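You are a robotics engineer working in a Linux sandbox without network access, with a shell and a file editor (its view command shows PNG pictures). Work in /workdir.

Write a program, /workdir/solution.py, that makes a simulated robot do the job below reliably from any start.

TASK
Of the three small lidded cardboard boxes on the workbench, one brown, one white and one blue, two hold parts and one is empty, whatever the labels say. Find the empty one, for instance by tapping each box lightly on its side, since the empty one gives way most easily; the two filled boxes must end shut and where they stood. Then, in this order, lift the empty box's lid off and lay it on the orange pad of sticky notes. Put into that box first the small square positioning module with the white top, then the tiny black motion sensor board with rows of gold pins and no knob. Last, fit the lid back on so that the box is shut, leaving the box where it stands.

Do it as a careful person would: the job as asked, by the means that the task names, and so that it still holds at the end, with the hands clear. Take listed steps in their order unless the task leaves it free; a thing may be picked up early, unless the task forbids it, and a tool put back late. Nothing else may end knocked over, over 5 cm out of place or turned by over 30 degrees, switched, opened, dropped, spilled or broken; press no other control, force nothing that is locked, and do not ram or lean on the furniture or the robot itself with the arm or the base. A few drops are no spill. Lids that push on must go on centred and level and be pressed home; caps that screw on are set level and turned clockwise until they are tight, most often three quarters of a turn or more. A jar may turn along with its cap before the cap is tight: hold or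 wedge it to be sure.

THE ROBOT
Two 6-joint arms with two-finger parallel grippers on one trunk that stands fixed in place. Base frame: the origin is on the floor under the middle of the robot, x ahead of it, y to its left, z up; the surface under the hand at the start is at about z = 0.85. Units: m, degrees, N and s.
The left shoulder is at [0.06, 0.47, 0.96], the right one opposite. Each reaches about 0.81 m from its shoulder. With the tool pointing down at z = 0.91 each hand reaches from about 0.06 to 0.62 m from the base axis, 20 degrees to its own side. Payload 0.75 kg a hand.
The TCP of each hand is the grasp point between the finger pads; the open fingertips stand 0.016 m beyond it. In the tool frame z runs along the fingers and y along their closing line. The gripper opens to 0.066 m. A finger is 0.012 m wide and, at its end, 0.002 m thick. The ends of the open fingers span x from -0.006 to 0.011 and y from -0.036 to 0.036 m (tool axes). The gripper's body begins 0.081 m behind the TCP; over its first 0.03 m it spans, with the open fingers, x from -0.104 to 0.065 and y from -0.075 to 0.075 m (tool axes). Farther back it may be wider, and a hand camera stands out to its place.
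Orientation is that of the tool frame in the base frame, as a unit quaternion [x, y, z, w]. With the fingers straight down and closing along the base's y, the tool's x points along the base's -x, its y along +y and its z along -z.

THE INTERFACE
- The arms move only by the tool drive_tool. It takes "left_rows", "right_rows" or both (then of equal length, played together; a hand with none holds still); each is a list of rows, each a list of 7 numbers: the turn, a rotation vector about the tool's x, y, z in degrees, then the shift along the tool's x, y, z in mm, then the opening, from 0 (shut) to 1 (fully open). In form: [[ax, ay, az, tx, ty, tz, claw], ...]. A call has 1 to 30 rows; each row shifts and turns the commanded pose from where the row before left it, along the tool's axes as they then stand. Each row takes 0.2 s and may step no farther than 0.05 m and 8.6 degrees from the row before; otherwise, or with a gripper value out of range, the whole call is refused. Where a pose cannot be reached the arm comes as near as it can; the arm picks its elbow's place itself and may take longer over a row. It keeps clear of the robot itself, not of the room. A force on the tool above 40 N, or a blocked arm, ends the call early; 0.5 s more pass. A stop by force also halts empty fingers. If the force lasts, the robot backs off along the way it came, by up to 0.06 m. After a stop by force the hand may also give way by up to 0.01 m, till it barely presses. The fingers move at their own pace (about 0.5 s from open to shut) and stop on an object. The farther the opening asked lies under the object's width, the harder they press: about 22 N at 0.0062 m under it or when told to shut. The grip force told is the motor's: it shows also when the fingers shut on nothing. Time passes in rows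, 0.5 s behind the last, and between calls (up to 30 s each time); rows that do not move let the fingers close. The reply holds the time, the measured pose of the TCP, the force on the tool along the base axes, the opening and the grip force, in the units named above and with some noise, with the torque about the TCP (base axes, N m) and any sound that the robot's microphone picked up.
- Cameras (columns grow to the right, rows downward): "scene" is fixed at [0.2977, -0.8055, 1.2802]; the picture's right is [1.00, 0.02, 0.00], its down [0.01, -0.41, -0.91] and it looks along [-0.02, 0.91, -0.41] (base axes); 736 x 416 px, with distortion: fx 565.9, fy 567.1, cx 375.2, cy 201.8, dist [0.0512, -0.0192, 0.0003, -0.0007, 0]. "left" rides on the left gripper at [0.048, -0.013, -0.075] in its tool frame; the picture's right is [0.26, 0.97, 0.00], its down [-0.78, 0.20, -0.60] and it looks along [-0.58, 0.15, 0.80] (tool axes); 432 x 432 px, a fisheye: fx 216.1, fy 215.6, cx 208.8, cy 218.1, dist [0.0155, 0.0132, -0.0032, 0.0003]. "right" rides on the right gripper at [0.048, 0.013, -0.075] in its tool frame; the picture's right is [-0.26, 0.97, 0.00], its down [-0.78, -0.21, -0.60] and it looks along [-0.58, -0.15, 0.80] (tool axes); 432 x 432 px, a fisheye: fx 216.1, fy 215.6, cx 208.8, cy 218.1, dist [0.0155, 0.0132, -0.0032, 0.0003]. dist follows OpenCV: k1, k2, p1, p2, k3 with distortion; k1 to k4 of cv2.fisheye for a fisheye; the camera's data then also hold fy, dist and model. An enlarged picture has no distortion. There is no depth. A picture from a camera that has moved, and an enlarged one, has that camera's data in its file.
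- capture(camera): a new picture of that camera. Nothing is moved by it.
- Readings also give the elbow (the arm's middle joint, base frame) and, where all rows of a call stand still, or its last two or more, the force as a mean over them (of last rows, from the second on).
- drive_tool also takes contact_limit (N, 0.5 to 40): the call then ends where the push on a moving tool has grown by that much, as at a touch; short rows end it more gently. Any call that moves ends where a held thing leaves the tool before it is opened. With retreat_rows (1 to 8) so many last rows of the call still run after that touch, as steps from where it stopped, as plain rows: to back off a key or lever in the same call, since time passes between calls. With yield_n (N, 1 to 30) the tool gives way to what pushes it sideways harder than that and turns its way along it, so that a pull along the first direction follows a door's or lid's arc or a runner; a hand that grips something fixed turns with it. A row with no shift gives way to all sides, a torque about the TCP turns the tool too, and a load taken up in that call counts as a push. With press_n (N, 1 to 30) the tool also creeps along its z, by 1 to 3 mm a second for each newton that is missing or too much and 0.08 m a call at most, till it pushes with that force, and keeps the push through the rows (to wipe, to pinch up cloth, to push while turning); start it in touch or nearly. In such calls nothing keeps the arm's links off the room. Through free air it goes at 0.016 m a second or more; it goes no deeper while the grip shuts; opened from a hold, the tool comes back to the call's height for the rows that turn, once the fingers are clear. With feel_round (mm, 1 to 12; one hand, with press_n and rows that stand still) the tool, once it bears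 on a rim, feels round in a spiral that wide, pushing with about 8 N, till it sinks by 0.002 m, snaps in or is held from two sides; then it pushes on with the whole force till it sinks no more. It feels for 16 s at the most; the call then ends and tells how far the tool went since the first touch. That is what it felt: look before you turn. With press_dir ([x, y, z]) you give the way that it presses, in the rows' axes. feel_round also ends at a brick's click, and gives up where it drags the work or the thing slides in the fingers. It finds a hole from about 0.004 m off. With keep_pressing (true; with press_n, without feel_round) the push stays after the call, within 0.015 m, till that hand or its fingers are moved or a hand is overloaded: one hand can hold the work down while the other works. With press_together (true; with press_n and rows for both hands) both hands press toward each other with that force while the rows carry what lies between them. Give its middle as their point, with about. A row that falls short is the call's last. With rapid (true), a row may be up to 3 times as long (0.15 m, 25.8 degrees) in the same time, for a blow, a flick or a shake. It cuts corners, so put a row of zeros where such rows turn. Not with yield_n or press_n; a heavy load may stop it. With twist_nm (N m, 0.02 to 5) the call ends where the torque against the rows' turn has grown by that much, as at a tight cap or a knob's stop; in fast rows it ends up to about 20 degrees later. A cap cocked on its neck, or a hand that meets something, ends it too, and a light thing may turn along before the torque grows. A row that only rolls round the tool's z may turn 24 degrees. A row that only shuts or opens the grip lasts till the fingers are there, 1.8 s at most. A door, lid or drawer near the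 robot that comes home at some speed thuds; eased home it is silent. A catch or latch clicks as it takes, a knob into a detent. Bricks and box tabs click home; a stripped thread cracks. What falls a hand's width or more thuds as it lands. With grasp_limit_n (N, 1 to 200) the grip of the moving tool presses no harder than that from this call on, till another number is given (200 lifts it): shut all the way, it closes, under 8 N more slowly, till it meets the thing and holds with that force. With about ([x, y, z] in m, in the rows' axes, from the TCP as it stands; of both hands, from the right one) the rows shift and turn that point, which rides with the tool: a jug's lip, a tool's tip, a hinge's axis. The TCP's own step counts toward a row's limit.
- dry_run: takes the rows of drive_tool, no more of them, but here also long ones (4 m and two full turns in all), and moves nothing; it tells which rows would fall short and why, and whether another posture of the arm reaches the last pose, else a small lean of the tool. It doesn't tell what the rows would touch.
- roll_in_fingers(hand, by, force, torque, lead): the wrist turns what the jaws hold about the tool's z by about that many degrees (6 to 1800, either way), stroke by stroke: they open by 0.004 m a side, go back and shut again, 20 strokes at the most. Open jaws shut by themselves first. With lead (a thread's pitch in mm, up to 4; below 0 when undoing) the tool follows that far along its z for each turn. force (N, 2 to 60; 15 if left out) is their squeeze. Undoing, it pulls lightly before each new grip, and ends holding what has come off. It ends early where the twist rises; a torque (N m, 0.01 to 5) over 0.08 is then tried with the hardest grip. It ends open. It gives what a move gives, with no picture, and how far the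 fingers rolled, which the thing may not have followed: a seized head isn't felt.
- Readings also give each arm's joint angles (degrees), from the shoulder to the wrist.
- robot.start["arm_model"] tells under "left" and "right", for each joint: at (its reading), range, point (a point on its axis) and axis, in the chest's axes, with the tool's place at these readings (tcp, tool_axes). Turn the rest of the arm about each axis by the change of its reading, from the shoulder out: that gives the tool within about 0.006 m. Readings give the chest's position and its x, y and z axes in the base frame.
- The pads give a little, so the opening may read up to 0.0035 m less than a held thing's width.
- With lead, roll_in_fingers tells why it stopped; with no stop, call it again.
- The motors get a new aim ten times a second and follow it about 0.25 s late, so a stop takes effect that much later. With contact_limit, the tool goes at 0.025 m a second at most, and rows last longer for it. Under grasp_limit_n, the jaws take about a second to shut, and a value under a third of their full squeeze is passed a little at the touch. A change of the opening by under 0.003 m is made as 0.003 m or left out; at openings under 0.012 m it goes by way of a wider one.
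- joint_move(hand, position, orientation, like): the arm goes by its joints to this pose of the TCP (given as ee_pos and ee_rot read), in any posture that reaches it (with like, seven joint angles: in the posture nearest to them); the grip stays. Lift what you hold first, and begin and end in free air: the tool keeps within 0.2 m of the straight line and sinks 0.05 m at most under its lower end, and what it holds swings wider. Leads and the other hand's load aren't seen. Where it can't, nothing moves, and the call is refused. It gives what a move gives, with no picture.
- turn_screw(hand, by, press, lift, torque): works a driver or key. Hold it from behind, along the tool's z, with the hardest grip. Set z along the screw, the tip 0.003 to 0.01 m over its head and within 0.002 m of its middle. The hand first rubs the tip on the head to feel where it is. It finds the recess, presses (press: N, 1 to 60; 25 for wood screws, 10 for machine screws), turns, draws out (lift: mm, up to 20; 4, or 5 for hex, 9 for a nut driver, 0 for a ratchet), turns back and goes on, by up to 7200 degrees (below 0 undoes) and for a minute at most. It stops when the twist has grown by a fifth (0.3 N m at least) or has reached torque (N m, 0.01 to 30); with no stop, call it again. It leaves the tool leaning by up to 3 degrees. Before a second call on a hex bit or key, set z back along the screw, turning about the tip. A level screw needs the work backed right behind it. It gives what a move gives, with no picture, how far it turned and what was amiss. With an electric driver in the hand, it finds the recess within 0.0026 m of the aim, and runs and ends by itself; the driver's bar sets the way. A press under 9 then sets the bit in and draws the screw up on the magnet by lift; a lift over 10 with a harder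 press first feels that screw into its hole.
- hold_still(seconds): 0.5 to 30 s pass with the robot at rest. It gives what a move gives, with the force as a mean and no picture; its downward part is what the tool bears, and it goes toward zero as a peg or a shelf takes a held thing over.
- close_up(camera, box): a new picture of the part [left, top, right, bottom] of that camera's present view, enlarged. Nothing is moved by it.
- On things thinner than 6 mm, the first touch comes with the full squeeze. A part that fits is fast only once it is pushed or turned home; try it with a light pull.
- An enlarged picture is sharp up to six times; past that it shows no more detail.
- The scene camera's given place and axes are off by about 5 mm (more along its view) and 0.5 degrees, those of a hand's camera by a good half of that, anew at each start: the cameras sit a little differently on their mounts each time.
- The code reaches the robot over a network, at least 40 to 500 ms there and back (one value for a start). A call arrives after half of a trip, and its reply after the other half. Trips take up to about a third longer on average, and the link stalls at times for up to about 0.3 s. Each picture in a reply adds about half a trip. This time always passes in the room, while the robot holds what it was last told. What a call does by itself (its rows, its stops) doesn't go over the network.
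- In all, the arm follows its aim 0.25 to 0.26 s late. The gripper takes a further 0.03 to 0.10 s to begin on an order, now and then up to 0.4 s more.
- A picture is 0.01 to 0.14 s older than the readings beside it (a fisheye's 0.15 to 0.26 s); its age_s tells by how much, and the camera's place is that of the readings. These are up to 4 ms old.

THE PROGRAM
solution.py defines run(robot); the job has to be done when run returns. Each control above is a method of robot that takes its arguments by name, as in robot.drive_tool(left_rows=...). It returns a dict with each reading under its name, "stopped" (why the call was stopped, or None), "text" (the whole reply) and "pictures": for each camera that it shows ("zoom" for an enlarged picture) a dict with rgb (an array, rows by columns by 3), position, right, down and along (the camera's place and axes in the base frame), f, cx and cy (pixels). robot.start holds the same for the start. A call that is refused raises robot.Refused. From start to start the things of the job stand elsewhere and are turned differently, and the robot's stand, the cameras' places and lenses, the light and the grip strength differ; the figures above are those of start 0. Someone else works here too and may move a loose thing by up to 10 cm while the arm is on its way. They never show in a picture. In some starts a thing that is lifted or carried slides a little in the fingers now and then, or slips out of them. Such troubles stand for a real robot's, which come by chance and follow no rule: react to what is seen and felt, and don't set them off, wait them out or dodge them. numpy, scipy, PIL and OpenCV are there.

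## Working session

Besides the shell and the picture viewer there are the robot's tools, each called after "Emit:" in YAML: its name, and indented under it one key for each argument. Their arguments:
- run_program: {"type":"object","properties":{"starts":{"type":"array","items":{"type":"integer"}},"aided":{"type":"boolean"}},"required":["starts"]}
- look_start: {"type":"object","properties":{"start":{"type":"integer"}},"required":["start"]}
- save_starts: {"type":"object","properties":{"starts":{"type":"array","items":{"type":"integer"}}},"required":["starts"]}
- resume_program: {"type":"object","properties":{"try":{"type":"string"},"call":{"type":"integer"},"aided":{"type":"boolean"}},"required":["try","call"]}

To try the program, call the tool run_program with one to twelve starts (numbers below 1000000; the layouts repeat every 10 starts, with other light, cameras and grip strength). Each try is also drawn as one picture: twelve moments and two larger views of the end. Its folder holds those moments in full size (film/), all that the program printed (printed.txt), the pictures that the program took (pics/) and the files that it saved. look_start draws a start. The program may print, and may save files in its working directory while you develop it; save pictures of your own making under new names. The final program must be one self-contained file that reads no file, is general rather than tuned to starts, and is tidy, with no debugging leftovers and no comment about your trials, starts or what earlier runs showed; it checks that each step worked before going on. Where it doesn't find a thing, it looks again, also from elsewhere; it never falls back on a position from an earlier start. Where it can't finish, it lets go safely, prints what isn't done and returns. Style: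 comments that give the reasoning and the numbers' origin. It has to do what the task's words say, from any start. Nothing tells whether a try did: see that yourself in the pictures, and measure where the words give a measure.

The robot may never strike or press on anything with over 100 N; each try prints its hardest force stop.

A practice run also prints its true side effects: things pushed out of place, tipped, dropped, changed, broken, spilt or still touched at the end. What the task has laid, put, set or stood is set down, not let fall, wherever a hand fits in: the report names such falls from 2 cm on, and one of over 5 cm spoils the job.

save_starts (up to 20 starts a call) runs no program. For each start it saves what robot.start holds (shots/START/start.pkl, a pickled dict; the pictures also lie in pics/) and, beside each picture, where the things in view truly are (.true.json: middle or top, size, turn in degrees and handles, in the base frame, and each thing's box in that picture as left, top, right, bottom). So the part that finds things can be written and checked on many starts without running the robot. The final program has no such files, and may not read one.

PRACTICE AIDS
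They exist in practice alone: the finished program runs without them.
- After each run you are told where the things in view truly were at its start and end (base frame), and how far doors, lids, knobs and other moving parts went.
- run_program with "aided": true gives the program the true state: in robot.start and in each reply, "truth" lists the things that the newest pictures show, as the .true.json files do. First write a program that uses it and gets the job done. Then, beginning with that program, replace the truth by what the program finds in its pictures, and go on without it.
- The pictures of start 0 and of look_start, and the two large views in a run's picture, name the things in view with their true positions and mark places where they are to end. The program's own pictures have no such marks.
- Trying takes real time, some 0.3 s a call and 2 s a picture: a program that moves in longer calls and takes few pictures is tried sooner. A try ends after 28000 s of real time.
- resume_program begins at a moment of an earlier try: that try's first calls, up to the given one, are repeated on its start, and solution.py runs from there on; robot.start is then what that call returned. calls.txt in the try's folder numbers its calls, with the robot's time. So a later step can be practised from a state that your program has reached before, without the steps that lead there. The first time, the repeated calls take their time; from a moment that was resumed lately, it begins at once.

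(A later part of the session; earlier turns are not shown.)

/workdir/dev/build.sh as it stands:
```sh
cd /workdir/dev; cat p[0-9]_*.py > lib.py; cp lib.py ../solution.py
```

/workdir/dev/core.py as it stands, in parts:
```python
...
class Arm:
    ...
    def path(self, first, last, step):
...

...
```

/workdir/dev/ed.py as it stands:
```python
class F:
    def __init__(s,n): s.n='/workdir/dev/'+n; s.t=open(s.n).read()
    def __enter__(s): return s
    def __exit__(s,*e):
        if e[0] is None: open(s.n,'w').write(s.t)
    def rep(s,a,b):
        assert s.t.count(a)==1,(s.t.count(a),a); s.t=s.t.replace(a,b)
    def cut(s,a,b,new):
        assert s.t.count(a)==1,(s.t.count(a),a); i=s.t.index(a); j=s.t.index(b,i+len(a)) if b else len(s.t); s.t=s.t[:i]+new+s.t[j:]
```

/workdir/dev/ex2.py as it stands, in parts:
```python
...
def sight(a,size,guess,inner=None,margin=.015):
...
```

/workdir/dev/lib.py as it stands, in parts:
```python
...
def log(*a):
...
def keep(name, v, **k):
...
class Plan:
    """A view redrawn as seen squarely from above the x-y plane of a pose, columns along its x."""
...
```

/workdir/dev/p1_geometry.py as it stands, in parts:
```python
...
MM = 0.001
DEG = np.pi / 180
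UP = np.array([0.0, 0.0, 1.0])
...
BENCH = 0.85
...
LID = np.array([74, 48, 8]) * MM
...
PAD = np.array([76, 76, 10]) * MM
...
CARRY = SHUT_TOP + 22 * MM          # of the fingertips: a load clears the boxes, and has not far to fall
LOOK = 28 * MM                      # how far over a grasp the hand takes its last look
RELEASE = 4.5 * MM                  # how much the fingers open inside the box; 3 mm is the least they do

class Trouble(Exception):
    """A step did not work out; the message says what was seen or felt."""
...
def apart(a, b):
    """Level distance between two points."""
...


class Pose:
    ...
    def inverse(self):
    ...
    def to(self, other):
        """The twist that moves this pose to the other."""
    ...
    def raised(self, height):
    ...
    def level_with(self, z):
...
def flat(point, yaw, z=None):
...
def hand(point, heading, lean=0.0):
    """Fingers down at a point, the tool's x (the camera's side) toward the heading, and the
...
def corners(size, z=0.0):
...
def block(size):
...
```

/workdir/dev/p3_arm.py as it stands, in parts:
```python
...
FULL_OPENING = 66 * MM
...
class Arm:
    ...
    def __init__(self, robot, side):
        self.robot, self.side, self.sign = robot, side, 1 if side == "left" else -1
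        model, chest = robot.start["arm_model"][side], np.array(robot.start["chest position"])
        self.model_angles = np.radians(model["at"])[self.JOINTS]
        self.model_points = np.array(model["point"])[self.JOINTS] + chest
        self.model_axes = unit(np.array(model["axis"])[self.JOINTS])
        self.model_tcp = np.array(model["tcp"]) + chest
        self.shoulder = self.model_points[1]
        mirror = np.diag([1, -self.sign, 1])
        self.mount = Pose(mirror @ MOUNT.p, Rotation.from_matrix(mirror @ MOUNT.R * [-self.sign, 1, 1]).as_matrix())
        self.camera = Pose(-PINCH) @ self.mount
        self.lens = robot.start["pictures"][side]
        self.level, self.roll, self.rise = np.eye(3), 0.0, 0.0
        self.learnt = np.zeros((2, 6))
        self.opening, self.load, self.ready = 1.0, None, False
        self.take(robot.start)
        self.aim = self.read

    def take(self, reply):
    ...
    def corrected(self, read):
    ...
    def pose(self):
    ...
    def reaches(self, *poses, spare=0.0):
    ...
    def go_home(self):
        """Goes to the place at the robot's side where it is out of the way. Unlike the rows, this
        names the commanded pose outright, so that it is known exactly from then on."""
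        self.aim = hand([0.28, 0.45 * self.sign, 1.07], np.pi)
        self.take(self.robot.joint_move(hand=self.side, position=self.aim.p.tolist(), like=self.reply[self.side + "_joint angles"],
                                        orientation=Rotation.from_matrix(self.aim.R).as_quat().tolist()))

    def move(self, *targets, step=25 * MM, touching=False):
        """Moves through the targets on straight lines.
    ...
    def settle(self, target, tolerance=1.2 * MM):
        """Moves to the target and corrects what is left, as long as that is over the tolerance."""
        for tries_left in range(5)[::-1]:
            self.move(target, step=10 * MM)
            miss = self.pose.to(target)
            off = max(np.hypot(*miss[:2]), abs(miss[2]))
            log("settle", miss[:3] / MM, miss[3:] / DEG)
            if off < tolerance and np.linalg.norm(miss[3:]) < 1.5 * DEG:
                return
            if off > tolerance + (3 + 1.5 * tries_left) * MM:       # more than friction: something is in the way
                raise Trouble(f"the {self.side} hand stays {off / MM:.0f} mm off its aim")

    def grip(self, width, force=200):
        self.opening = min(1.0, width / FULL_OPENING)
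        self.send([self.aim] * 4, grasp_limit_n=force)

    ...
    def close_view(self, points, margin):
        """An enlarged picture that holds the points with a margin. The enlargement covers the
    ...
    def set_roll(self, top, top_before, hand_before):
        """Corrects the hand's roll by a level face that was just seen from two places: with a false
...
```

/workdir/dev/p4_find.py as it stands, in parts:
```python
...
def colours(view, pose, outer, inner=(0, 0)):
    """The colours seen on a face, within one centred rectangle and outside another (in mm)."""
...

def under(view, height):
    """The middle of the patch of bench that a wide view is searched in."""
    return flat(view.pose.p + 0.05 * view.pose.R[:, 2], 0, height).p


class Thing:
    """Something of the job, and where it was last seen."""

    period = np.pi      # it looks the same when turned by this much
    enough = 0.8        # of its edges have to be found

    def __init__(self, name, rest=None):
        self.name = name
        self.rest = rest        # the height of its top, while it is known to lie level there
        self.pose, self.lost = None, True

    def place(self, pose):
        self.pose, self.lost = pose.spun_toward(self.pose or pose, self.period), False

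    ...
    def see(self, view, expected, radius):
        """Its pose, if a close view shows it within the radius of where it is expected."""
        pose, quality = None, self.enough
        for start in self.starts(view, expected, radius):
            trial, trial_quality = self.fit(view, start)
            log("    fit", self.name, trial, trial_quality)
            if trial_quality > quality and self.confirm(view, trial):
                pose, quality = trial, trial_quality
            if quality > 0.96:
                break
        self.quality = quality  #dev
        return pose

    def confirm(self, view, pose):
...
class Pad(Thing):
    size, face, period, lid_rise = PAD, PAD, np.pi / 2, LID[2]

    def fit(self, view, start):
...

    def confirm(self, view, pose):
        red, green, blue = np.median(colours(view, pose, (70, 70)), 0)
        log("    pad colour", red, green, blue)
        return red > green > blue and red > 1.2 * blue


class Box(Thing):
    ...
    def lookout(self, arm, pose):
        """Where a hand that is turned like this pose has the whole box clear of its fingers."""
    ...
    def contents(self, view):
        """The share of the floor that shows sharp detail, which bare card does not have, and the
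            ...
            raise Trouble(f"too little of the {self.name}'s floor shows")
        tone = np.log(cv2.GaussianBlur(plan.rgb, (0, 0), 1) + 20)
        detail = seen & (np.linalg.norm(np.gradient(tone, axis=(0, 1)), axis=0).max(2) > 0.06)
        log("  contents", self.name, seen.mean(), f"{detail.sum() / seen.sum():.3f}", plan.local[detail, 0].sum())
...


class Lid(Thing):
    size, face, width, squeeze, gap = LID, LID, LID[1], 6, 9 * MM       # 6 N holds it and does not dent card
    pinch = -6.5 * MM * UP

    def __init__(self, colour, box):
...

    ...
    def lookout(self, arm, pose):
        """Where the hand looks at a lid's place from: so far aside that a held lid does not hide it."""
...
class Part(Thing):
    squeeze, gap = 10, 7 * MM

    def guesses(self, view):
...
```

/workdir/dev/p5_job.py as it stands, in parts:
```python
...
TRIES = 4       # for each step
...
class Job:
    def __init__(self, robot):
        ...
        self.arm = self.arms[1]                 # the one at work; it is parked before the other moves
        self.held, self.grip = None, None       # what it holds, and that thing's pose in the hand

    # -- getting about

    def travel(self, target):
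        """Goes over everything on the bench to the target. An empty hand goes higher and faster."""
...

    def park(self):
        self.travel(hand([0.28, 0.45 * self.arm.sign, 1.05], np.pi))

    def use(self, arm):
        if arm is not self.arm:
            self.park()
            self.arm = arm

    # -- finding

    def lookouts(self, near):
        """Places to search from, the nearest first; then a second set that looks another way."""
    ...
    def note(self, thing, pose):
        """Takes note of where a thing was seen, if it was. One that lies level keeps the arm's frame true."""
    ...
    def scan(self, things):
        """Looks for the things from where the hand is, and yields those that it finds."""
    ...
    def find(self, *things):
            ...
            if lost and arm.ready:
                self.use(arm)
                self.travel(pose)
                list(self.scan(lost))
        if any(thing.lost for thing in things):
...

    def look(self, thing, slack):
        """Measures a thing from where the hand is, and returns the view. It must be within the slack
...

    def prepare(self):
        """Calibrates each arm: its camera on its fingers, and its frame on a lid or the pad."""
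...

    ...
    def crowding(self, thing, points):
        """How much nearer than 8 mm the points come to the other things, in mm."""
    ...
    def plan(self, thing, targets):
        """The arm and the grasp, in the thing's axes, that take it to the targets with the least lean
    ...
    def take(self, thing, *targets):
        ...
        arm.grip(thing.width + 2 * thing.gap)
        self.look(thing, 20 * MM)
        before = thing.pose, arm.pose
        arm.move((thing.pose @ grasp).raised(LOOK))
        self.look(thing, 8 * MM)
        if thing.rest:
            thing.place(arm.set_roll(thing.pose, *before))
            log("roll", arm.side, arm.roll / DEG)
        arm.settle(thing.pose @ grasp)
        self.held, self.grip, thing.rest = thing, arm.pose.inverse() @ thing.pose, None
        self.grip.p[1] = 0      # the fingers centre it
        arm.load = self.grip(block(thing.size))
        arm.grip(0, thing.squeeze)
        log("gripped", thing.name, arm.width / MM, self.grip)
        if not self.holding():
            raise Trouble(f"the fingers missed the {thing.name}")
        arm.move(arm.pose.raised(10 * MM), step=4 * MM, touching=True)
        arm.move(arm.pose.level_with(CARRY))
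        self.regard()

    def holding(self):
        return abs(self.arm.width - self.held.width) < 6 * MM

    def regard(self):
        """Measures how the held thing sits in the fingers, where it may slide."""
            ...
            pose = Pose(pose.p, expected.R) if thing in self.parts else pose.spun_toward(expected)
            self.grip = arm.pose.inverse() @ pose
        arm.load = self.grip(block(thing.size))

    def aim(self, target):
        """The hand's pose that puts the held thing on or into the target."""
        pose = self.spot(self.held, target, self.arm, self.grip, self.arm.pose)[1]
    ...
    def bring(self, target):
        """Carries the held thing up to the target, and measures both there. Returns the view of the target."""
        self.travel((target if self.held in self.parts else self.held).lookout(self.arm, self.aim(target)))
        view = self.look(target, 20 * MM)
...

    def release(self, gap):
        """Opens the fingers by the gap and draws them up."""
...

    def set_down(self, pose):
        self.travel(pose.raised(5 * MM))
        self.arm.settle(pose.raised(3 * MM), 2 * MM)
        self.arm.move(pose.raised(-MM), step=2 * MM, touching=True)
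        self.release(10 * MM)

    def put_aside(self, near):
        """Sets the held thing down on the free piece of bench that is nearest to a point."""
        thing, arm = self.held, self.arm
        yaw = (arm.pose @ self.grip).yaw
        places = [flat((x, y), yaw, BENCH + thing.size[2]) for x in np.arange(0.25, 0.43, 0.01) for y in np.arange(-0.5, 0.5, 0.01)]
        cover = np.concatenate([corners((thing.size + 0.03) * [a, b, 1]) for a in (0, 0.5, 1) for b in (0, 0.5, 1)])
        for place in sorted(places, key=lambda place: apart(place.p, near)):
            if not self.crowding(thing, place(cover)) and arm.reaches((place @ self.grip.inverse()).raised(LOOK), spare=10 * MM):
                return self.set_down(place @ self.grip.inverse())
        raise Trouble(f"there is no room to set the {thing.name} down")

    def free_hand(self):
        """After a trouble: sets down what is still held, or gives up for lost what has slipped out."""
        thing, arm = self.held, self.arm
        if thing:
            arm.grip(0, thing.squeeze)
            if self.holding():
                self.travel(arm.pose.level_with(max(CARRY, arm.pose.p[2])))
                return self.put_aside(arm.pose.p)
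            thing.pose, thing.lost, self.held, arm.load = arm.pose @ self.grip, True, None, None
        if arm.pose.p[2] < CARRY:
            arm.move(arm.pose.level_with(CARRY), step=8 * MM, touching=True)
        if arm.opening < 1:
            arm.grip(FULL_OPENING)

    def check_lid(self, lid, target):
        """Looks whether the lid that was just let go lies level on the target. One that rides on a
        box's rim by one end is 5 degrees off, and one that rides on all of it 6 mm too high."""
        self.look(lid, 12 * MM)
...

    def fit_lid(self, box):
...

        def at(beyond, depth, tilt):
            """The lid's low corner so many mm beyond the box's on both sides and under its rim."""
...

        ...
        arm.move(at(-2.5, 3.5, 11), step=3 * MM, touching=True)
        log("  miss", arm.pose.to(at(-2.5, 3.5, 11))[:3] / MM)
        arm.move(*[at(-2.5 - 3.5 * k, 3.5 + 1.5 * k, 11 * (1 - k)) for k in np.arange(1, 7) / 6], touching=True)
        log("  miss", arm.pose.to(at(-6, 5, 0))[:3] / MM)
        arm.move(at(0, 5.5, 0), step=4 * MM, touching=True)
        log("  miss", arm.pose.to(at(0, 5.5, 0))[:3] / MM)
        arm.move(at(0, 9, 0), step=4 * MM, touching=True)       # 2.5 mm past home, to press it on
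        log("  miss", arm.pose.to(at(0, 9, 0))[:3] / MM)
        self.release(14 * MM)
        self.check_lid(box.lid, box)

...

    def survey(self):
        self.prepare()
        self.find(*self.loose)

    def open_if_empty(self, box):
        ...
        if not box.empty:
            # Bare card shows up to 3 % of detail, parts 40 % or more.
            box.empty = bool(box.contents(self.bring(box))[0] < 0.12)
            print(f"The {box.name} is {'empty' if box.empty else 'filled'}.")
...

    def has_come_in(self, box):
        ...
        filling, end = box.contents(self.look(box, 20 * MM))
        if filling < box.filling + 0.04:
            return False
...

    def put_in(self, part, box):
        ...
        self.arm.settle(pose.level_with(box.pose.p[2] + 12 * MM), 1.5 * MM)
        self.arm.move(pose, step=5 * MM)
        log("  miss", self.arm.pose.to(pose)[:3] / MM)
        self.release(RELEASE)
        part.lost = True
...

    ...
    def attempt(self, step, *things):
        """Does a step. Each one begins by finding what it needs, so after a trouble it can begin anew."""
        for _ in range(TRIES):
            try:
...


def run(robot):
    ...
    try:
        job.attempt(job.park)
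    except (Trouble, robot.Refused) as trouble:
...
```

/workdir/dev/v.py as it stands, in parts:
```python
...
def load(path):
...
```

```bash
cd /workdir/dev; cat > /tmp/e1.py <<'EOF'
import sys; sys.path.insert(0,'/workdir/dev')
from ed import F
with F('p4_find.py') as f:
    f.rep('''def under(view, height):''','''def detail(plan):
    """Where a plan at half a millimetre a pixel shows edges sharper than those of shadows."""
    tone = np.log(cv2.GaussianBlur(plan.rgb, (0, 0), 1) + 20)
    return plan.shown & (np.linalg.norm(np.gradient(tone, axis=(0, 1)), axis=0).max(2) > 0.1)


def under(view, height):''')
    f.rep('''    enough = 0.8        # of its edges have to be found
''','''    enough = 0.82       # the share of its edges that has to be found; a chance fit finds three sides at most
''')
    f.rep('''            if trial_quality > quality and self.confirm(view, trial):
''','''            # The readings are up to 6 degrees and a centimetre off; a thing at rest cannot seem farther off.
            likely = not self.rest or (trial.tilt < 8 * DEG and abs(trial.p[2] - self.rest) < 16 * MM)
            if trial_quality > quality and likely and self.confirm(view, trial):
''')
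    f.rep('''        red, green, blue = np.median(colours(view, pose, (70, 70)), 0)
        log("    pad colour", red, green, blue)
        return red > green > blue and red > 1.2 * blue
''','''        """Whether the face is plain and orange."""
        red, green, blue = np.median(colours(view, pose, (70, 70)), 0)
        return red > green > blue and red > 1.2 * blue and detail(Plan(view, pose, 35 * MM, 0.5 * MM)).mean() < 0.01
''')
    f.rep('size, face, period, lid_rise = PAD, PAD, np.pi / 2, LID[2]','size, face, period, lid_rise, enough = PAD, PAD, np.pi / 2, LID[2], 0.88')
    f.cut('''        tone = np.log(cv2.GaussianBlur(plan.rgb, (0, 0), 1) + 20)
        detail = seen''','class Lid','''        sharp = seen & detail(plan)
        log("  contents", self.name, seen.mean(), f"{sharp.sum() / seen.sum():.3f}", plan.local[sharp, 0].sum())
        return sharp.sum() / seen.sum(), np.sign(plan.local[sharp, 0].sum())


''')
    f.rep('''    pinch = -6.5 * MM * UP
''','''    pinch, play = -6.5 * MM * UP, 2 * MM     # the box is 4 mm narrower, and must not pass for its lid
''')
    f.rep('''    squeeze, gap = 10, 7 * MM
''','''    squeeze, gap, play = 10, 7 * MM, 7 * MM
''')
with F('p3_arm.py') as f:
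    f.rep('''        self.take(robot.start)
        self.aim = self.read
''','''        self.take(robot.start)
        self.aim, self.home = None, hand([0.28, 0.45 * self.sign, 1.07], np.pi)
''')
    f.rep('self.aim = hand([0.28, 0.45 * self.sign, 1.07], np.pi)','self.aim = self.home')
    f.cut('        for tries_left in range(5)','    def grip','''        for tries_left in range(5)[::-1]:
            miss = self.move(target, step=10 * MM)
            off = max(np.hypot(*miss[:2]), abs(miss[2]))
            if off < tolerance and np.linalg.norm(miss[3:]) < 1.5 * DEG:
                return
            if off > tolerance + (3 + 1.5 * tries_left) * MM:       # more than friction: something is in the way
                raise Trouble(f"the {self.side} hand stays {off / MM:.0f} mm off its aim")

''')
with F('p5_job.py') as f:
    f.rep('''        self.held, self.grip = None, None       # what it holds, and that thing's pose in the hand
''','''        self.held, self.grip = None, None       # what it holds, and that thing's pose in the hand
        self.origin = None                      # where that thing was taken from
''')
    f.cut('    def park(self):','    # -- finding','''    def park(self):
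        self.travel(self.arm.corrected(self.arm.home))
        self.arm.go_home()

    def use(self, arm):
        if arm is not self.arm:
            self.park()
            self.arm = arm
            arm.go_home()

''')
    f.cut('    def look(self, thing, slack):','    def prepare','''    def sight(self, thing, slack):
        """Measures a thing from where the hand is. Returns the view if it is within the slack of where
        it was expected; if not, what was planned no longer holds."""
        expected = thing.pose
        view = self.arm.close_view(expected(block(thing.size)), slack)
        keep("look " + thing.name, view, expected=expected)
        if not self.note(thing, thing.see(view, expected, slack)):
            thing.lost = True
            list(self.scan([thing]))
        elif apart(thing.pose.p, expected.p) < slack and abs((expected.inverse() @ thing.pose).yaw) < 20 * DEG:
            view.pose = self.arm.pose @ self.arm.camera
            return view
        return None

    def look(self, thing, slack):
        view = self.sight(thing, slack)
        if not view:
            raise Trouble(f"the {thing.name} is not where it was expected")
        return view

''')
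    f.rep('''            self.use(arm)
            self.park()
            calibrated''','''            self.use(arm)
            calibrated''')
    f.cut('        self.look(thing, 20 * MM)\n        before','    def regard','''        self.look(thing, 20 * MM)
        before = thing.pose, arm.pose
        arm.move((thing.pose @ grasp).raised(LOOK))
        self.look(thing, 8 * MM)
        if thing.rest:
            thing.place(arm.set_roll(thing.pose, *before))
            log("roll", arm.side, arm.roll / DEG)
        arm.settle((thing.pose @ grasp).raised(HOVER), 2 * MM)
        thing.rest = None
        arm.settle(thing.pose @ grasp)
        arm.grip(0, thing.squeeze)
        log("gripped", thing.name, arm.width / MM, arm.pose.inverse() @ thing.pose)
        if abs(arm.width - thing.width) > thing.play:
            arm.grip(thing.width + 2 * thing.gap)
            raise Trouble(f"the fingers did not get hold of the {thing.name}")
        self.held, self.grip, self.origin = thing, arm.pose.inverse() @ thing.pose, thing.pose
        self.grip.p[1] = 0      # the fingers centre it
        arm.move(arm.pose.raised(10 * MM), step=4 * MM, touching=True)
        arm.move(arm.pose.level_with(max(CARRY, arm.pose.p[2])))
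        self.regard()

''')
    f.rep('''            self.grip = arm.pose.inverse() @ pose
        arm.load = self.grip(block(thing.size))
''','''            self.grip = arm.pose.inverse() @ pose
        elif thing not in self.parts:       # the fingers hide much of a part, but little of a lid
            raise Trouble(f"the {thing.name} does not sit right in the fingers")
        arm.load = self.grip(block(thing.size))
''')
    f.cut('''        self.travel((target if self.held''','    def release','''        for _ in range(3):
            self.travel((target if self.held in self.parts else self.held).lookout(self.arm, self.aim(target)))
            self.regard()
            view = self.sight(target, 20 * MM)
            if view:
                return view
            if target.lost:
                break
        raise Trouble(f"the {target.name} is not where it was expected")

''')
    f.cut('    def set_down','    def check_lid','''    def set_down(self, pose):
        self.travel(pose.raised(8 * MM))
        self.arm.settle(pose.raised(8 * MM), 2 * MM)
        self.arm.move(pose.raised(-MM), step=3 * MM, touching=True)
        self.release(10 * MM)

    def put_aside(self, near):
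        """Sets the held thing down on the free piece of bench that is nearest to a point. The bench
        is known to be there between the things that were seen on it."""
        thing, arm = self.held, self.arm
        seen = np.array([other.pose.p for other in self.loose])
        xs, ys = (np.arange(low, high, 0.01) for low, high in zip(seen.min(0)[:2], seen.max(0)))
        places = [flat((x, y), (arm.pose @ self.grip).yaw, BENCH + thing.size[2]) for x in xs for y in ys]
        cover = np.concatenate([corners((thing.size + 0.03) * [a, b, 1]) for a in (0, 0.5, 1) for b in (0, 0.5, 1)])
        for place in sorted(places, key=lambda place: apart(place.p, near)):
            if not self.crowding(thing, place(cover)) and arm.reaches((place @ self.grip.inverse()).raised(LOOK), spare=10 * MM):
                return self.set_down(place @ self.grip.inverse())
        raise Trouble(f"there is no room to set the {thing.name} down")

    def recover(self):
        """After a trouble: puts back what is still held, gives up for lost what has slipped out, and parks."""
        thing, arm = self.held, self.arm
        if thing:
            arm.grip(0, thing.squeeze)
            if arm.width > 4 * MM:
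                self.set_down(self.origin @ self.grip.inverse())
            else:
                thing.pose, thing.lost, self.held, arm.load = arm.pose @ self.grip, True, None, None
        if arm.pose.p[2] < CARRY:
            arm.move(arm.pose.level_with(CARRY), step=8 * MM, touching=True)
        arm.grip(FULL_OPENING)
        self.park()

''')
    f.rep('''        log("  miss", arm.pose.to(at(-2.5, 3.5, 11))[:3] / MM)
''','')
    f.rep('''        log("  miss", arm.pose.to(at(-6, 5, 0))[:3] / MM)
''','')
    f.rep('''        log("  miss", arm.pose.to(at(0, 5.5, 0))[:3] / MM)
''','')
    f.rep('''        log("  miss", arm.pose.to(at(0, 9, 0))[:3] / MM)
''','')
    f.rep('''        self.arm.move(pose, step=5 * MM)
        log("  miss", self.arm.pose.to(pose)[:3] / MM)
''','''        self.arm.settle(pose, 2.5 * MM)
''')
    f.rep('''            # Bare card shows up to 3 % of detail, parts 40 % or more.
            box.empty = bool(box.contents(self.bring(box))[0] < 0.12)''','''            # Shadows on bare card make up to 5 % of detail, a few parts 25 % or more.
            box.empty = bool(box.contents(self.bring(box))[0] < 0.14)''')
    f.rep('if filling < box.filling + 0.04:','if filling < box.filling + 0.06:      # each part adds 10 % or more')
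    f.rep('''    def survey(self):
        self.prepare()''','''    def survey(self):
        for arm in self.arms:
            arm.go_home()
        self.prepare()''')
    f.cut('        for _ in range(TRIES):','def run','''        for count in range(TRIES):
            try:
                log("STEP", step.__name__, *[thing.name for thing in things], self.arm.reply["clock"])
                if count:
                    self.recover()
                return step(*things)
            except Trouble as trouble:
                print(f"Trouble: {trouble}.")
                log("TROUBLE", trouble)
        raise Trouble(f"no success in {TRIES} tries")


''')
    f.rep('job.attempt(job.park)','job.recover()')
with F('p1_geometry.py') as f:
    f.rep('RELEASE = ','HOVER = 14 * MM                     # and where it lines up, with the fingertips still over the thing\nRELEASE = ')
EOF
python3 /tmp/e1.py; sh build.sh; python3 - <<'EOF'
import pickle,numpy as np
for s in range(20):
    d=pickle.load(open(f'/workdir/shots/{s}/start.pkl','rb')); print(s,d['left_ee_pos'],d['right_ee_pos'],np.round(d['arm_model']['left']['point'][1],3),d['chest position'])
EOF
```

```text
0 [0.276, 0.0894, 1.0572] [0.3017, -0.1857, 1.111] [0.06 0.47 0.  ] [-0.0, -0.0, 0.9597]
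1 [0.3315, 0.1262, 1.0577] [0.3139, -0.1631, 1.0791] [0.06 0.47 0.  ] [-0.0002, 0.0001, 0.9599]
2 [0.2876, 0.04, 1.0565] [0.4403, -0.3559, 1.0583] [0.06 0.47 0.  ] [0.0002, 0.0, 0.96]
3 [0.2679, 0.1127, 1.0897] [0.2671, -0.1133, 1.0858] [0.06 0.47 0.  ] [0.0001, -0.0001, 0.96]
4 [0.3576, 0.2172, 1.0586] [0.2874, -0.0366, 1.057] [0.06 0.47 0.  ] [0.0, 0.0, 0.96]
5 [0.289, 0.0267, 1.0572] [0.3434, -0.2387, 1.0811] [0.06 0.47 0.  ] [0.0001, 0.0001, 0.9601]
6 [0.2654, 0.3241, 1.1704] [0.2893, -0.0226, 1.0565] [0.06 0.47 0.  ] [-0.0001, 0.0002, 0.9601]
7 [0.2935, 0.3787, 1.1506] [0.3961, -0.4705, 1.0372] [0.06 0.47 0.  ] [0.0, -0.0001, 0.96]
8 [0.3152, 0.3324, 1.1094] [0.396, -0.4692, 1.0363] [0.06 0.47 0.  ] [0.0, -0.0001, 0.9601]
9 [0.3957, 0.4699, 1.0365] [0.3262, -0.4916, 1.1505] [0.06 0.47 0.  ] [-0.0, 0.0, 0.96]
10 [0.2842, 0.056, 1.0565] [0.3028, -0.1832, 1.0824] [0.06 0.47 0.  ] [-0.0001, 0.0001, 0.9603]
11 [0.3277, 0.1351, 1.0577] [0.3165, -0.1588, 1.0581] [0.06 0.47 0.  ] [0.0001, 0.0001, 0.9601]
12 [0.2906, -0.0002, 1.0559] [0.3049, -0.3451, 1.1328] [0.06 0.47 0.  ] [0.0, 0.0, 0.96]
13 [0.3288, 0.1333, 1.0574] [0.2655, -0.1177, 1.1101] [0.06 0.47 0.  ] [-0.0, -0.0, 0.9602]
14 [0.2999, 0.1884, 1.1314] [0.2793, -0.0776, 1.0577] [0.06 0.47 0.  ] [-0.0, -0.0, 0.9599]
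15 [0.2874, 0.0408, 1.0572] [0.3614, -0.2942, 1.0841] [0.06 0.47 0.  ] [-0.0, -0.0, 0.9601]
16 [0.3211, 0.2687, 1.1273] [0.3962, -0.4698, 1.0364] [0.06 0.47 0.  ] [0.0, 0.0001, 0.9601]
17 [0.2861, 0.3053, 1.1311] [0.3961, -0.4705, 1.0369] [0.06 0.47 0.  ] [-0.0, 0.0, 0.9599]
18 [0.2939, 0.2977, 1.1777] [0.396, -0.4693, 1.0365] [0.06 0.47 0.  ] [0.0001, -0.0001, 0.96]
19 [0.3956, 0.4697, 1.0365] [0.2843, -0.3065, 1.1534] [0.06 0.47 0.  ] [0.0, 0.0001, 0.9599]
```

Emit:
run_program:
  starts: [0,1,3,5,7,9]

```text
start 0: the program ran to its end; ended at 529 s after 215 calls; force stops 0; side effects: none; picture: runs/025_start0/film.png
truly, at the start (base frame, m): 
truly, at the end (base frame, m): box lid middle [0.429, -0.019, 0.869], turned -90.0 degrees; sticky notes middle [0.385, -0.257, 0.855], turned 122.0 degrees; parts box middle [0.429, -0.019, 0.861], turned -90.0 degrees; box lid middle [0.33, 0.143, 0.869], turned -90.0 degrees; parts box middle [0.33, 0.143, 0.861], turned -90.0 degrees; probe lead middle [0.592, 0.524, 0.857]; brass tip cleaner middle [0.61, -0.51, 0.863], turned -90.0 degrees; iron cord middle [0.602, -0.582, 0.857]; solder spool middle [0.62, -0.605, 0.888], turned to -0.0 degrees (shut 0.0, open 360.0); soldering iron middle [0.679, -0.425, 0.891], turned 0.0 degrees; solder reel stand middle [0.62, -0.605, 0.874], turned -90.0 degrees; probe lead middle [0.66, 0.495, 0.86]; test probe middle [0.665, 0.365, 0.857], turned -90.0 degrees
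truly, parts that move: encoder knob turns from 0 (shut) to 360 (open) degrees: 0 at the start, 0 to 0 on the way, 0 at the end; solder spool turns from 0 (shut) to 360 (open) degrees: -0 at the start, -0 to -0 on the way, -0 at the end; servo tester switch turns from -12 (shut) to 12 (open) degrees: -12 at the start, -12 to -12 on the way, -12 at the end; servo tester dial turns from -90 (shut) to 90 (open) degrees: 0 at the start, 0 to 0 on the way, 0 at the end
The white box is empty.
Trouble: the right arm was stopped: stopped in row 6 (right hand): the held thing left the tool; the commanded pose is now the measured one.
Trouble: the white lid is not where it was expected.
Done: both parts are in the white box, and it is shut.

start 1: the program ran to its end; ended at 448 s after 232 calls; force stops 0; side effects: none; picture: runs/025_start1/film.png
truly, at the start (base frame, m): 
truly, at the end (base frame, m): box lid middle [0.381, 0.042, 0.869], turned -90.0 degrees; sticky notes middle [0.293, -0.118, 0.855], turned 144.0 degrees; positioning module middle [0.381, 0.031, 0.855], turned 180.0 degrees; parts box middle [0.381, 0.042, 0.861], turned -90.0 degrees; motion sensor board middle [0.379, 0.057, 0.858], turned -91.0 degrees; box lid middle [0.28, 0.199, 0.869], turned -90.0 degrees; parts box middle [0.28, 0.199, 0.861], turned -90.0 degrees; probe lead middle [0.542, 0.474, 0.857]; brass tip cleaner middle [0.56, -0.56, 0.863], turned -90.0 degrees; soldering iron middle [0.629, -0.475, 0.891], turned 0.0 degrees; iron cord middle [0.551, -0.632, 0.857]; probe lead middle [0.61, 0.445, 0.86]; solder spool middle [0.57, -0.655, 0.888], turned to -0.0 degrees (shut 0.0, open 360.0); solder reel stand middle [0.57, -0.655, 0.874], turned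 -90.0 degrees; test probe middle [0.615, 0.315, 0.857], turned -90.0 degrees; header board middle [0.63, -0.345, 0.858], turned -90.0 degrees
truly, parts that move: encoder knob turns from 0 (shut) to 360 (open) degrees: 0 at the start, 0 to 0 on the way, 0 at the end; meter dial turns from -60 (shut) to 60 (open) degrees: -60 at the start, -60 to -60 on the way, -60 at the end; plus contact spring slides from 0 (shut) to 2 (open) mm: -0 at the start, -0 to -0 on the way, -0 at the end; servo tester switch turns from -12 (shut) to 12 (open) degrees: -12 at the start, -12 to -12 on the way, -12 at the end; servo tester dial turns from -90 (shut) to 90 (open) degrees: 0 at the start, 0 to 0 on the way, 0 at the end; solder spool turns from 0 (shut) to 360 (open) degrees: -0 at the start, -0 to -0 on the way, -0 at the end
Trouble: the white lid is not where it was expected.
The white box is empty.
Trouble: the left arm was stopped: stopped in row 6 (left hand): the held thing left the tool; the commanded pose is now the measured one.
Done: both parts are in the white box, and it is shut.

start 3: the program ran to its end; ended at 551 s after 266 calls; force stops 0; side effects: none; picture: runs/025_start3/film.png
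truly, at the start (base frame, m): box lid middle [0.38, 0.044, 0.869], turned -90.0 degrees; sticky notes middle [0.256, -0.132, 0.855], turned -22.0 degrees; positioning module middle [0.328, 0.102, 0.853], turned 42.0 degrees; parts box middle [0.38, 0.044, 0.861], turned -90.0 degrees; motion sensor board middle [0.392, -0.116, 0.856], turned -65.0 degrees; box lid middle [0.25, 0.044, 0.869], turned -90.0 degrees; parts box middle [0.25, 0.044, 0.861], turned -90.0 degrees; box lid middle [0.28, 0.204, 0.869], turned -90.0 degrees; parts box middle [0.28, 0.204, 0.861], turned -90.0 degrees; black lead middle [0.499, -0.083, 0.864]; red lead middle [0.503, 0.095, 0.865]; encoder knob middle [0.509, -0.031, 0.875], turned to 0.0 degrees (shut 0.0, open 360.0); rotary encoder middle [0.513, -0.031, 0.859], turned -87.0 degrees; display module middle [0.513, 0.016, 0.854], turned -88.0 degrees; protective film middle [0.513, 0.012, 0.86], turned -88.0 degrees; charger board middle [0.516, -0.01, 0.854], turned -89.0 degrees
truly, at the end (base frame, m): box lid middle [0.258, -0.13, 0.864], turned -22.0 degrees; sticky notes middle [0.256, -0.132, 0.855], turned -22.0 degrees; positioning module middle [0.381, 0.053, 0.855], turned 0.0 degrees; parts box middle [0.38, 0.044, 0.861], turned -90.0 degrees; motion sensor board middle [0.404, -0.055, 0.856], turned -55.0 degrees; box lid middle [0.28, 0.204, 0.869], turned -90.0 degrees; parts box middle [0.28, 0.204, 0.861], turned -90.0 degrees; probe lead middle [0.542, 0.474, 0.857]; brass tip cleaner middle [0.56, -0.56, 0.863], turned -90.0 degrees; soldering iron middle [0.629, -0.475, 0.891], turned 0.0 degrees; iron cord middle [0.552, -0.632, 0.857]; probe lead middle [0.61, 0.445, 0.86]; solder spool middle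 [0.57, -0.655, 0.888], turned to -0.0 degrees (shut 0.0, open 360.0); solder reel stand middle [0.57, -0.655, 0.874], turned -90.0 degrees; test probe middle [0.615, 0.315, 0.857], turned -90.0 degrees; header board middle [0.63, -0.345, 0.858], turned -90.0 degrees
truly, parts that move: encoder knob turns from 0 (shut) to 360 (open) degrees: 0 at the start, 0 to 0 on the way, 0 at the end; solder spool turns from 0 (shut) to 360 (open) degrees: -0 at the start, -0 to -0 on the way, -0 at the end; plus contact spring slides from 0 (shut) to 2 (open) mm: -0 at the start, -0 to -0 on the way, -0 at the end; servo tester switch turns from -12 (shut) to 12 (open) degrees: -12 at the start, -12 to -12 on the way, -12 at the end; servo tester dial turns from -90 (shut) to 90 (open) degrees: 0 at the start, 0 to 0 on the way, 0 at the end; meter dial turns from -60 (shut) to 60 (open) degrees: -60 at the start, -60 to -60 on the way, -60 at the end
The white box is empty.
Trouble: the motion sensor board is not where it was expected.
Trouble: the white box is not where it was expected.
Trouble: the white box is not where it was expected.
Trouble: the white box is not where it was expected.
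Giving up (no success in 4 tries). Not done: put the motion sensor board in; fit the lid back on.

start 5: the program ran to its end; ended at 415 s after 219 calls; force stops 0; side effects: none; picture: runs/025_start5/film.png
truly, at the start (base frame, m): 
truly, at the end (base frame, m): box lid middle [0.381, -0.053, 0.869], turned -90.0 degrees; sticky notes middle [0.239, -0.156, 0.855], turned -21.0 degrees; positioning module middle [0.381, -0.043, 0.855], turned 0.0 degrees; parts box middle [0.381, -0.053, 0.861], turned -90.0 degrees; probe lead middle [0.542, 0.524, 0.857]; brass tip cleaner middle [0.56, -0.51, 0.863], turned -90.0 degrees; solder wire middle [0.538, -0.602, 0.876]; iron cord middle [0.552, -0.582, 0.857]; solder spool middle [0.57, -0.605, 0.888], turned to -0.0 degrees (shut 0.0, open 360.0); soldering iron middle [0.629, -0.425, 0.891], turned 0.0 degrees; solder reel stand middle [0.57, -0.605, 0.874], turned -90.0 degrees; box lid middle [0.28, 0.105, 0.869], turned -90.0 degrees; test probe middle [0.615, 0.365, 0.857], turned -90.0 degrees; parts box middle [0.28, 0.105, 0.861], turned -90.0 degrees; red lead middle [0.503, 0.145, 0.865]; iron rest middle [0.657, -0.425, 0.876], turned -90.0 degrees
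truly, parts that move: servo tester switch turns from -12 (shut) to 12 (open) degrees: -12 at the start, -12 to -12 on the way, -12 at the end; encoder knob turns from 0 (shut) to 360 (open) degrees: 0 at the start, 0 to 0 on the way, 0 at the end; servo tester dial turns from -90 (shut) to 90 (open) degrees: 0 at the start, 0 to 0 on the way, 0 at the end; solder spool turns from 0 (shut) to 360 (open) degrees: -0 at the start, -0 to -0 on the way, -0 at the end; meter dial turns from -60 (shut) to 60 (open) degrees: -60 at the start, -60 to -60 on the way, -60 at the end; minus contact spring slides from 0 (shut) to 2 (open) mm: -0 at the start, -0 to -0 on the way, -0 at the end
The white box is empty.
Done: both parts are in the white box, and it is shut.

start 7: the program ran to its end; ended at 436 s after 214 calls; force stops 0; side effects: none; picture: runs/025_start7/film.png
truly, at the start (base frame, m): box lid middle [0.38, 0.237, 0.869], turned -90.0 degrees; sticky notes middle [0.238, -0.037, 0.855], turned -9.0 degrees; positioning module middle [0.447, 0.289, 0.853], turned 129.0 degrees; parts box middle [0.38, 0.237, 0.861], turned -90.0 degrees; motion sensor board middle [0.431, 0.107, 0.856], turned -39.0 degrees; brass tip cleaner middle [0.56, -0.51, 0.863], turned -90.0 degrees; solder wire middle [0.538, -0.602, 0.876]; iron cord middle [0.552, -0.582, 0.857]; solder spool middle [0.57, -0.605, 0.888], turned to -0.0 degrees (shut 0.0, open 360.0); soldering iron middle [0.629, -0.425, 0.891], turned 0.0 degrees; box lid middle [0.28, 0.397, 0.869], turned -90.0 degrees; solder reel stand middle [0.57, -0.605, 0.874], turned -90.0 degrees; parts box middle [0.28, 0.397, 0.861], turned -90.0 degrees; box lid middle [0.25, 0.237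, 0.869], turned -90.0 degrees; iron rest middle [0.657, -0.425, 0.876], turned -90.0 degrees; parts box middle [0.25, 0.237, 0.861], turned -90.0 degrees
truly, at the end (base frame, m): box lid middle [0.38, 0.233, 0.869], turned -89.0 degrees; sticky notes middle [0.238, -0.037, 0.855], turned -9.0 degrees; parts box middle [0.38, 0.233, 0.861], turned -89.0 degrees; motion sensor board middle [0.381, 0.219, 0.858], turned -89.0 degrees; box lid middle [0.28, 0.397, 0.869], turned -90.0 degrees; parts box middle [0.28, 0.397, 0.861], turned -90.0 degrees; box lid middle [0.25, 0.237, 0.869], turned -90.0 degrees; parts box middle [0.25, 0.237, 0.861], turned -90.0 degrees; probe lead middle [0.542, 0.524, 0.857]; brass tip cleaner middle [0.56, -0.51, 0.863], turned -90.0 degrees; solder wire middle [0.538, -0.602, 0.876]; iron cord middle [0.552, -0.582, 0.857]; solder spool middle [0.57, -0.605, 0.888], turned to -0.0 degrees (shut 0.0, open 360.0); soldering iron middle [0.629, -0.425, 0.891], turned 0.0 degrees; solder reel stand middle [0.57, -0.605, 0.874], turned -90.0 degrees; probe lead middle [0.61, 0.495, 0.86]
truly, parts that move: solder spool turns from 0 (shut) to 360 (open) degrees: -0 at the start, -0 to -0 on the way, -0 at the end; servo tester switch turns from -12 (shut) to 12 (open) degrees: -12 at the start, -12 to -12 on the way, -12 at the end; servo tester dial turns from -90 (shut) to 90 (open) degrees: 0 at the start, 0 to 0 on the way, 0 at the end; encoder knob turns from 0 (shut) to 360 (open) degrees: 0 at the start, 0 to 0 on the way, 0 at the end
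The white box is empty.
Trouble: the white lid does not sit right on the white box.
Done: both parts are in the white box, and it is shut.

start 9: the program ran to its end; ended at 539 s after 269 calls; force stops 0; side effects: none; picture: runs/025_start9/film.png
truly, at the start (base frame, m): box lid middle [0.38, -0.19, 0.869], turned -90.0 degrees; sticky notes middle [0.239, -0.439, 0.855], turned -57.0 degrees; positioning module middle [0.434, -0.073, 0.853], turned 37.0 degrees; parts box middle [0.38, -0.19, 0.861], turned -90.0 degrees; motion sensor board middle [0.351, -0.277, 0.856], turned 148.0 degrees; probe lead middle [0.542, 0.424, 0.857]; probe lead middle [0.61, 0.395, 0.86]; meter dial middle [0.69, 0.45, 0.89], turned to -60.0 degrees (shut -60.0, open 60.0); hot plate switch middle [0.641, 0.647, 0.877], turned to -12.0 degrees (shut -12.0, open 12.0); multimeter middle [0.696, 0.45, 0.873], turned -90.0 degrees; test probe middle [0.665, 0.265, 0.857], turned -90.0 degrees; reflow hot plate middle [0.718, 0.605, 0.883], turned -90.0 degrees; brass tip cleaner middle [0.56, -0.61, 0.863], turned -90.0 degrees; soldering iron middle [0.629, -0.525, 0.891], turned 0.0 degrees; solder wire middle [0.538, -0.702, 0.876]; iron cord middle [0.552, -0.682, 0.857]
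truly, at the end (base frame, m): box lid middle [0.383, -0.181, 0.869], turned -91.0 degrees; sticky notes middle [0.239, -0.439, 0.855], turned -57.0 degrees; parts box middle [0.384, -0.18, 0.861], turned -91.0 degrees; box lid middle [0.25, -0.19, 0.869], turned -90.0 degrees; probe lead middle [0.542, 0.424, 0.857]; parts box middle [0.25, -0.19, 0.861], turned -90.0 degrees; brass tip cleaner middle [0.56, -0.61, 0.863], turned -90.0 degrees; soldering iron middle [0.629, -0.525, 0.891], turned 0.0 degrees; probe lead middle [0.61, 0.395, 0.86]; solder wire middle [0.538, -0.702, 0.876]; header board middle [0.63, -0.395, 0.858], turned -90.0 degrees; iron cord middle [0.552, -0.682, 0.857]; solder spool middle [0.57, -0.705, 0.888], turned to -0.0 degrees (shut 0.0, open 360.0); solder reel stand middle [0.57, -0.705, 0.874], turned -90.0 degrees; iron rest middle [0.657, -0.525, 0.876], turned -90.0 degrees; black lead middle [0.499, -0.133, 0.864]
truly, parts that move: meter dial turns from -60 (shut) to 60 (open) degrees: -60 at the start, -60 to -60 on the way, -60 at the end; hot plate switch turns from -12 (shut) to 12 (open) degrees: -12 at the start, -12 to -12 on the way, -12 at the end; solder spool turns from 0 (shut) to 360 (open) degrees: -0 at the start, -0 to -0 on the way, -0 at the end; encoder knob turns from 0 (shut) to 360 (open) degrees: 0 at the start, 0 to 0 on the way, 0 at the end; servo tester switch turns from -12 (shut) to 12 (open) degrees: -12 at the start, -12 to -12 on the way, -12 at the end; servo tester dial turns from -90 (shut) to 90 (open) degrees: 0 at the start, 0 to 0 on the way, 0 at the end
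Trouble: the white lid does not sit right in the fingers.
The white box is empty.
Trouble: the right arm was stopped: stopped in row 18 (right hand): the held thing left the tool; the commanded pose is now the measured one.
Trouble: the white lid is not where it was expected.
Trouble: the white lid does not sit right on the white box.
Done: both parts are in the white box, and it is shut.
```

```bash
cd /workdir; ls; ls dev; wc -l dev/p*.py; cat dev/build.sh; cat dev/L.sh; ls runs | tail -20
```

```text
dev
pics
runs
shots
solution.py
start0
L.sh
__pycache__
a1.py
a2.py
a3.py
a4.py
a5.py
a6.py
build.sh
core.py
e_ctl.py
e_peek.py
ed.py
ex.py
ex2.py
j.py
j2.py
j3.py
j4.py
j5.py
j6.py
lay.py
lib.py
lib_old.py
m1.png
m2.png
mont.py
p0_dev.py
p1_geometry.py
p2_vision.py
p3_arm.old
p3_arm.py
p3_arm.trim
p4_find.py
p5_job.py
show.py
t1.py
t10.py
t11.py
t12.py
t13.py
t14.py
t2.py
t3.py
t4.py
t5.py
t6.py
t7.py
t8.py
t9.py
v.py
x.py
   23 dev/p0_dev.py
  118 dev/p1_geometry.py
  179 dev/p2_vision.py
  257 dev/p3_arm.py
  270 dev/p4_find.py
  400 dev/p5_job.py
 1247 total
cd /workdir/dev; cat p[0-9]_*.py > lib.py; cp lib.py ../solution.py
grep -v -e '^    ' -e '  view' -e guesses -e 'note.*None' -e '^J ' /workdir/runs/$1*/log.txt | grep -v -E "${2:-NOTHING}" | cut -c1-170
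018_start4
018_start5
019_start3
020_start1
020_start3
020_start5
020_start6
021_start5
022_start5
022_start6
023_start5
023_start6
024_start5
024_start6
025_start0
025_start1
025_start3
025_start5
025_start7
025_start9
```

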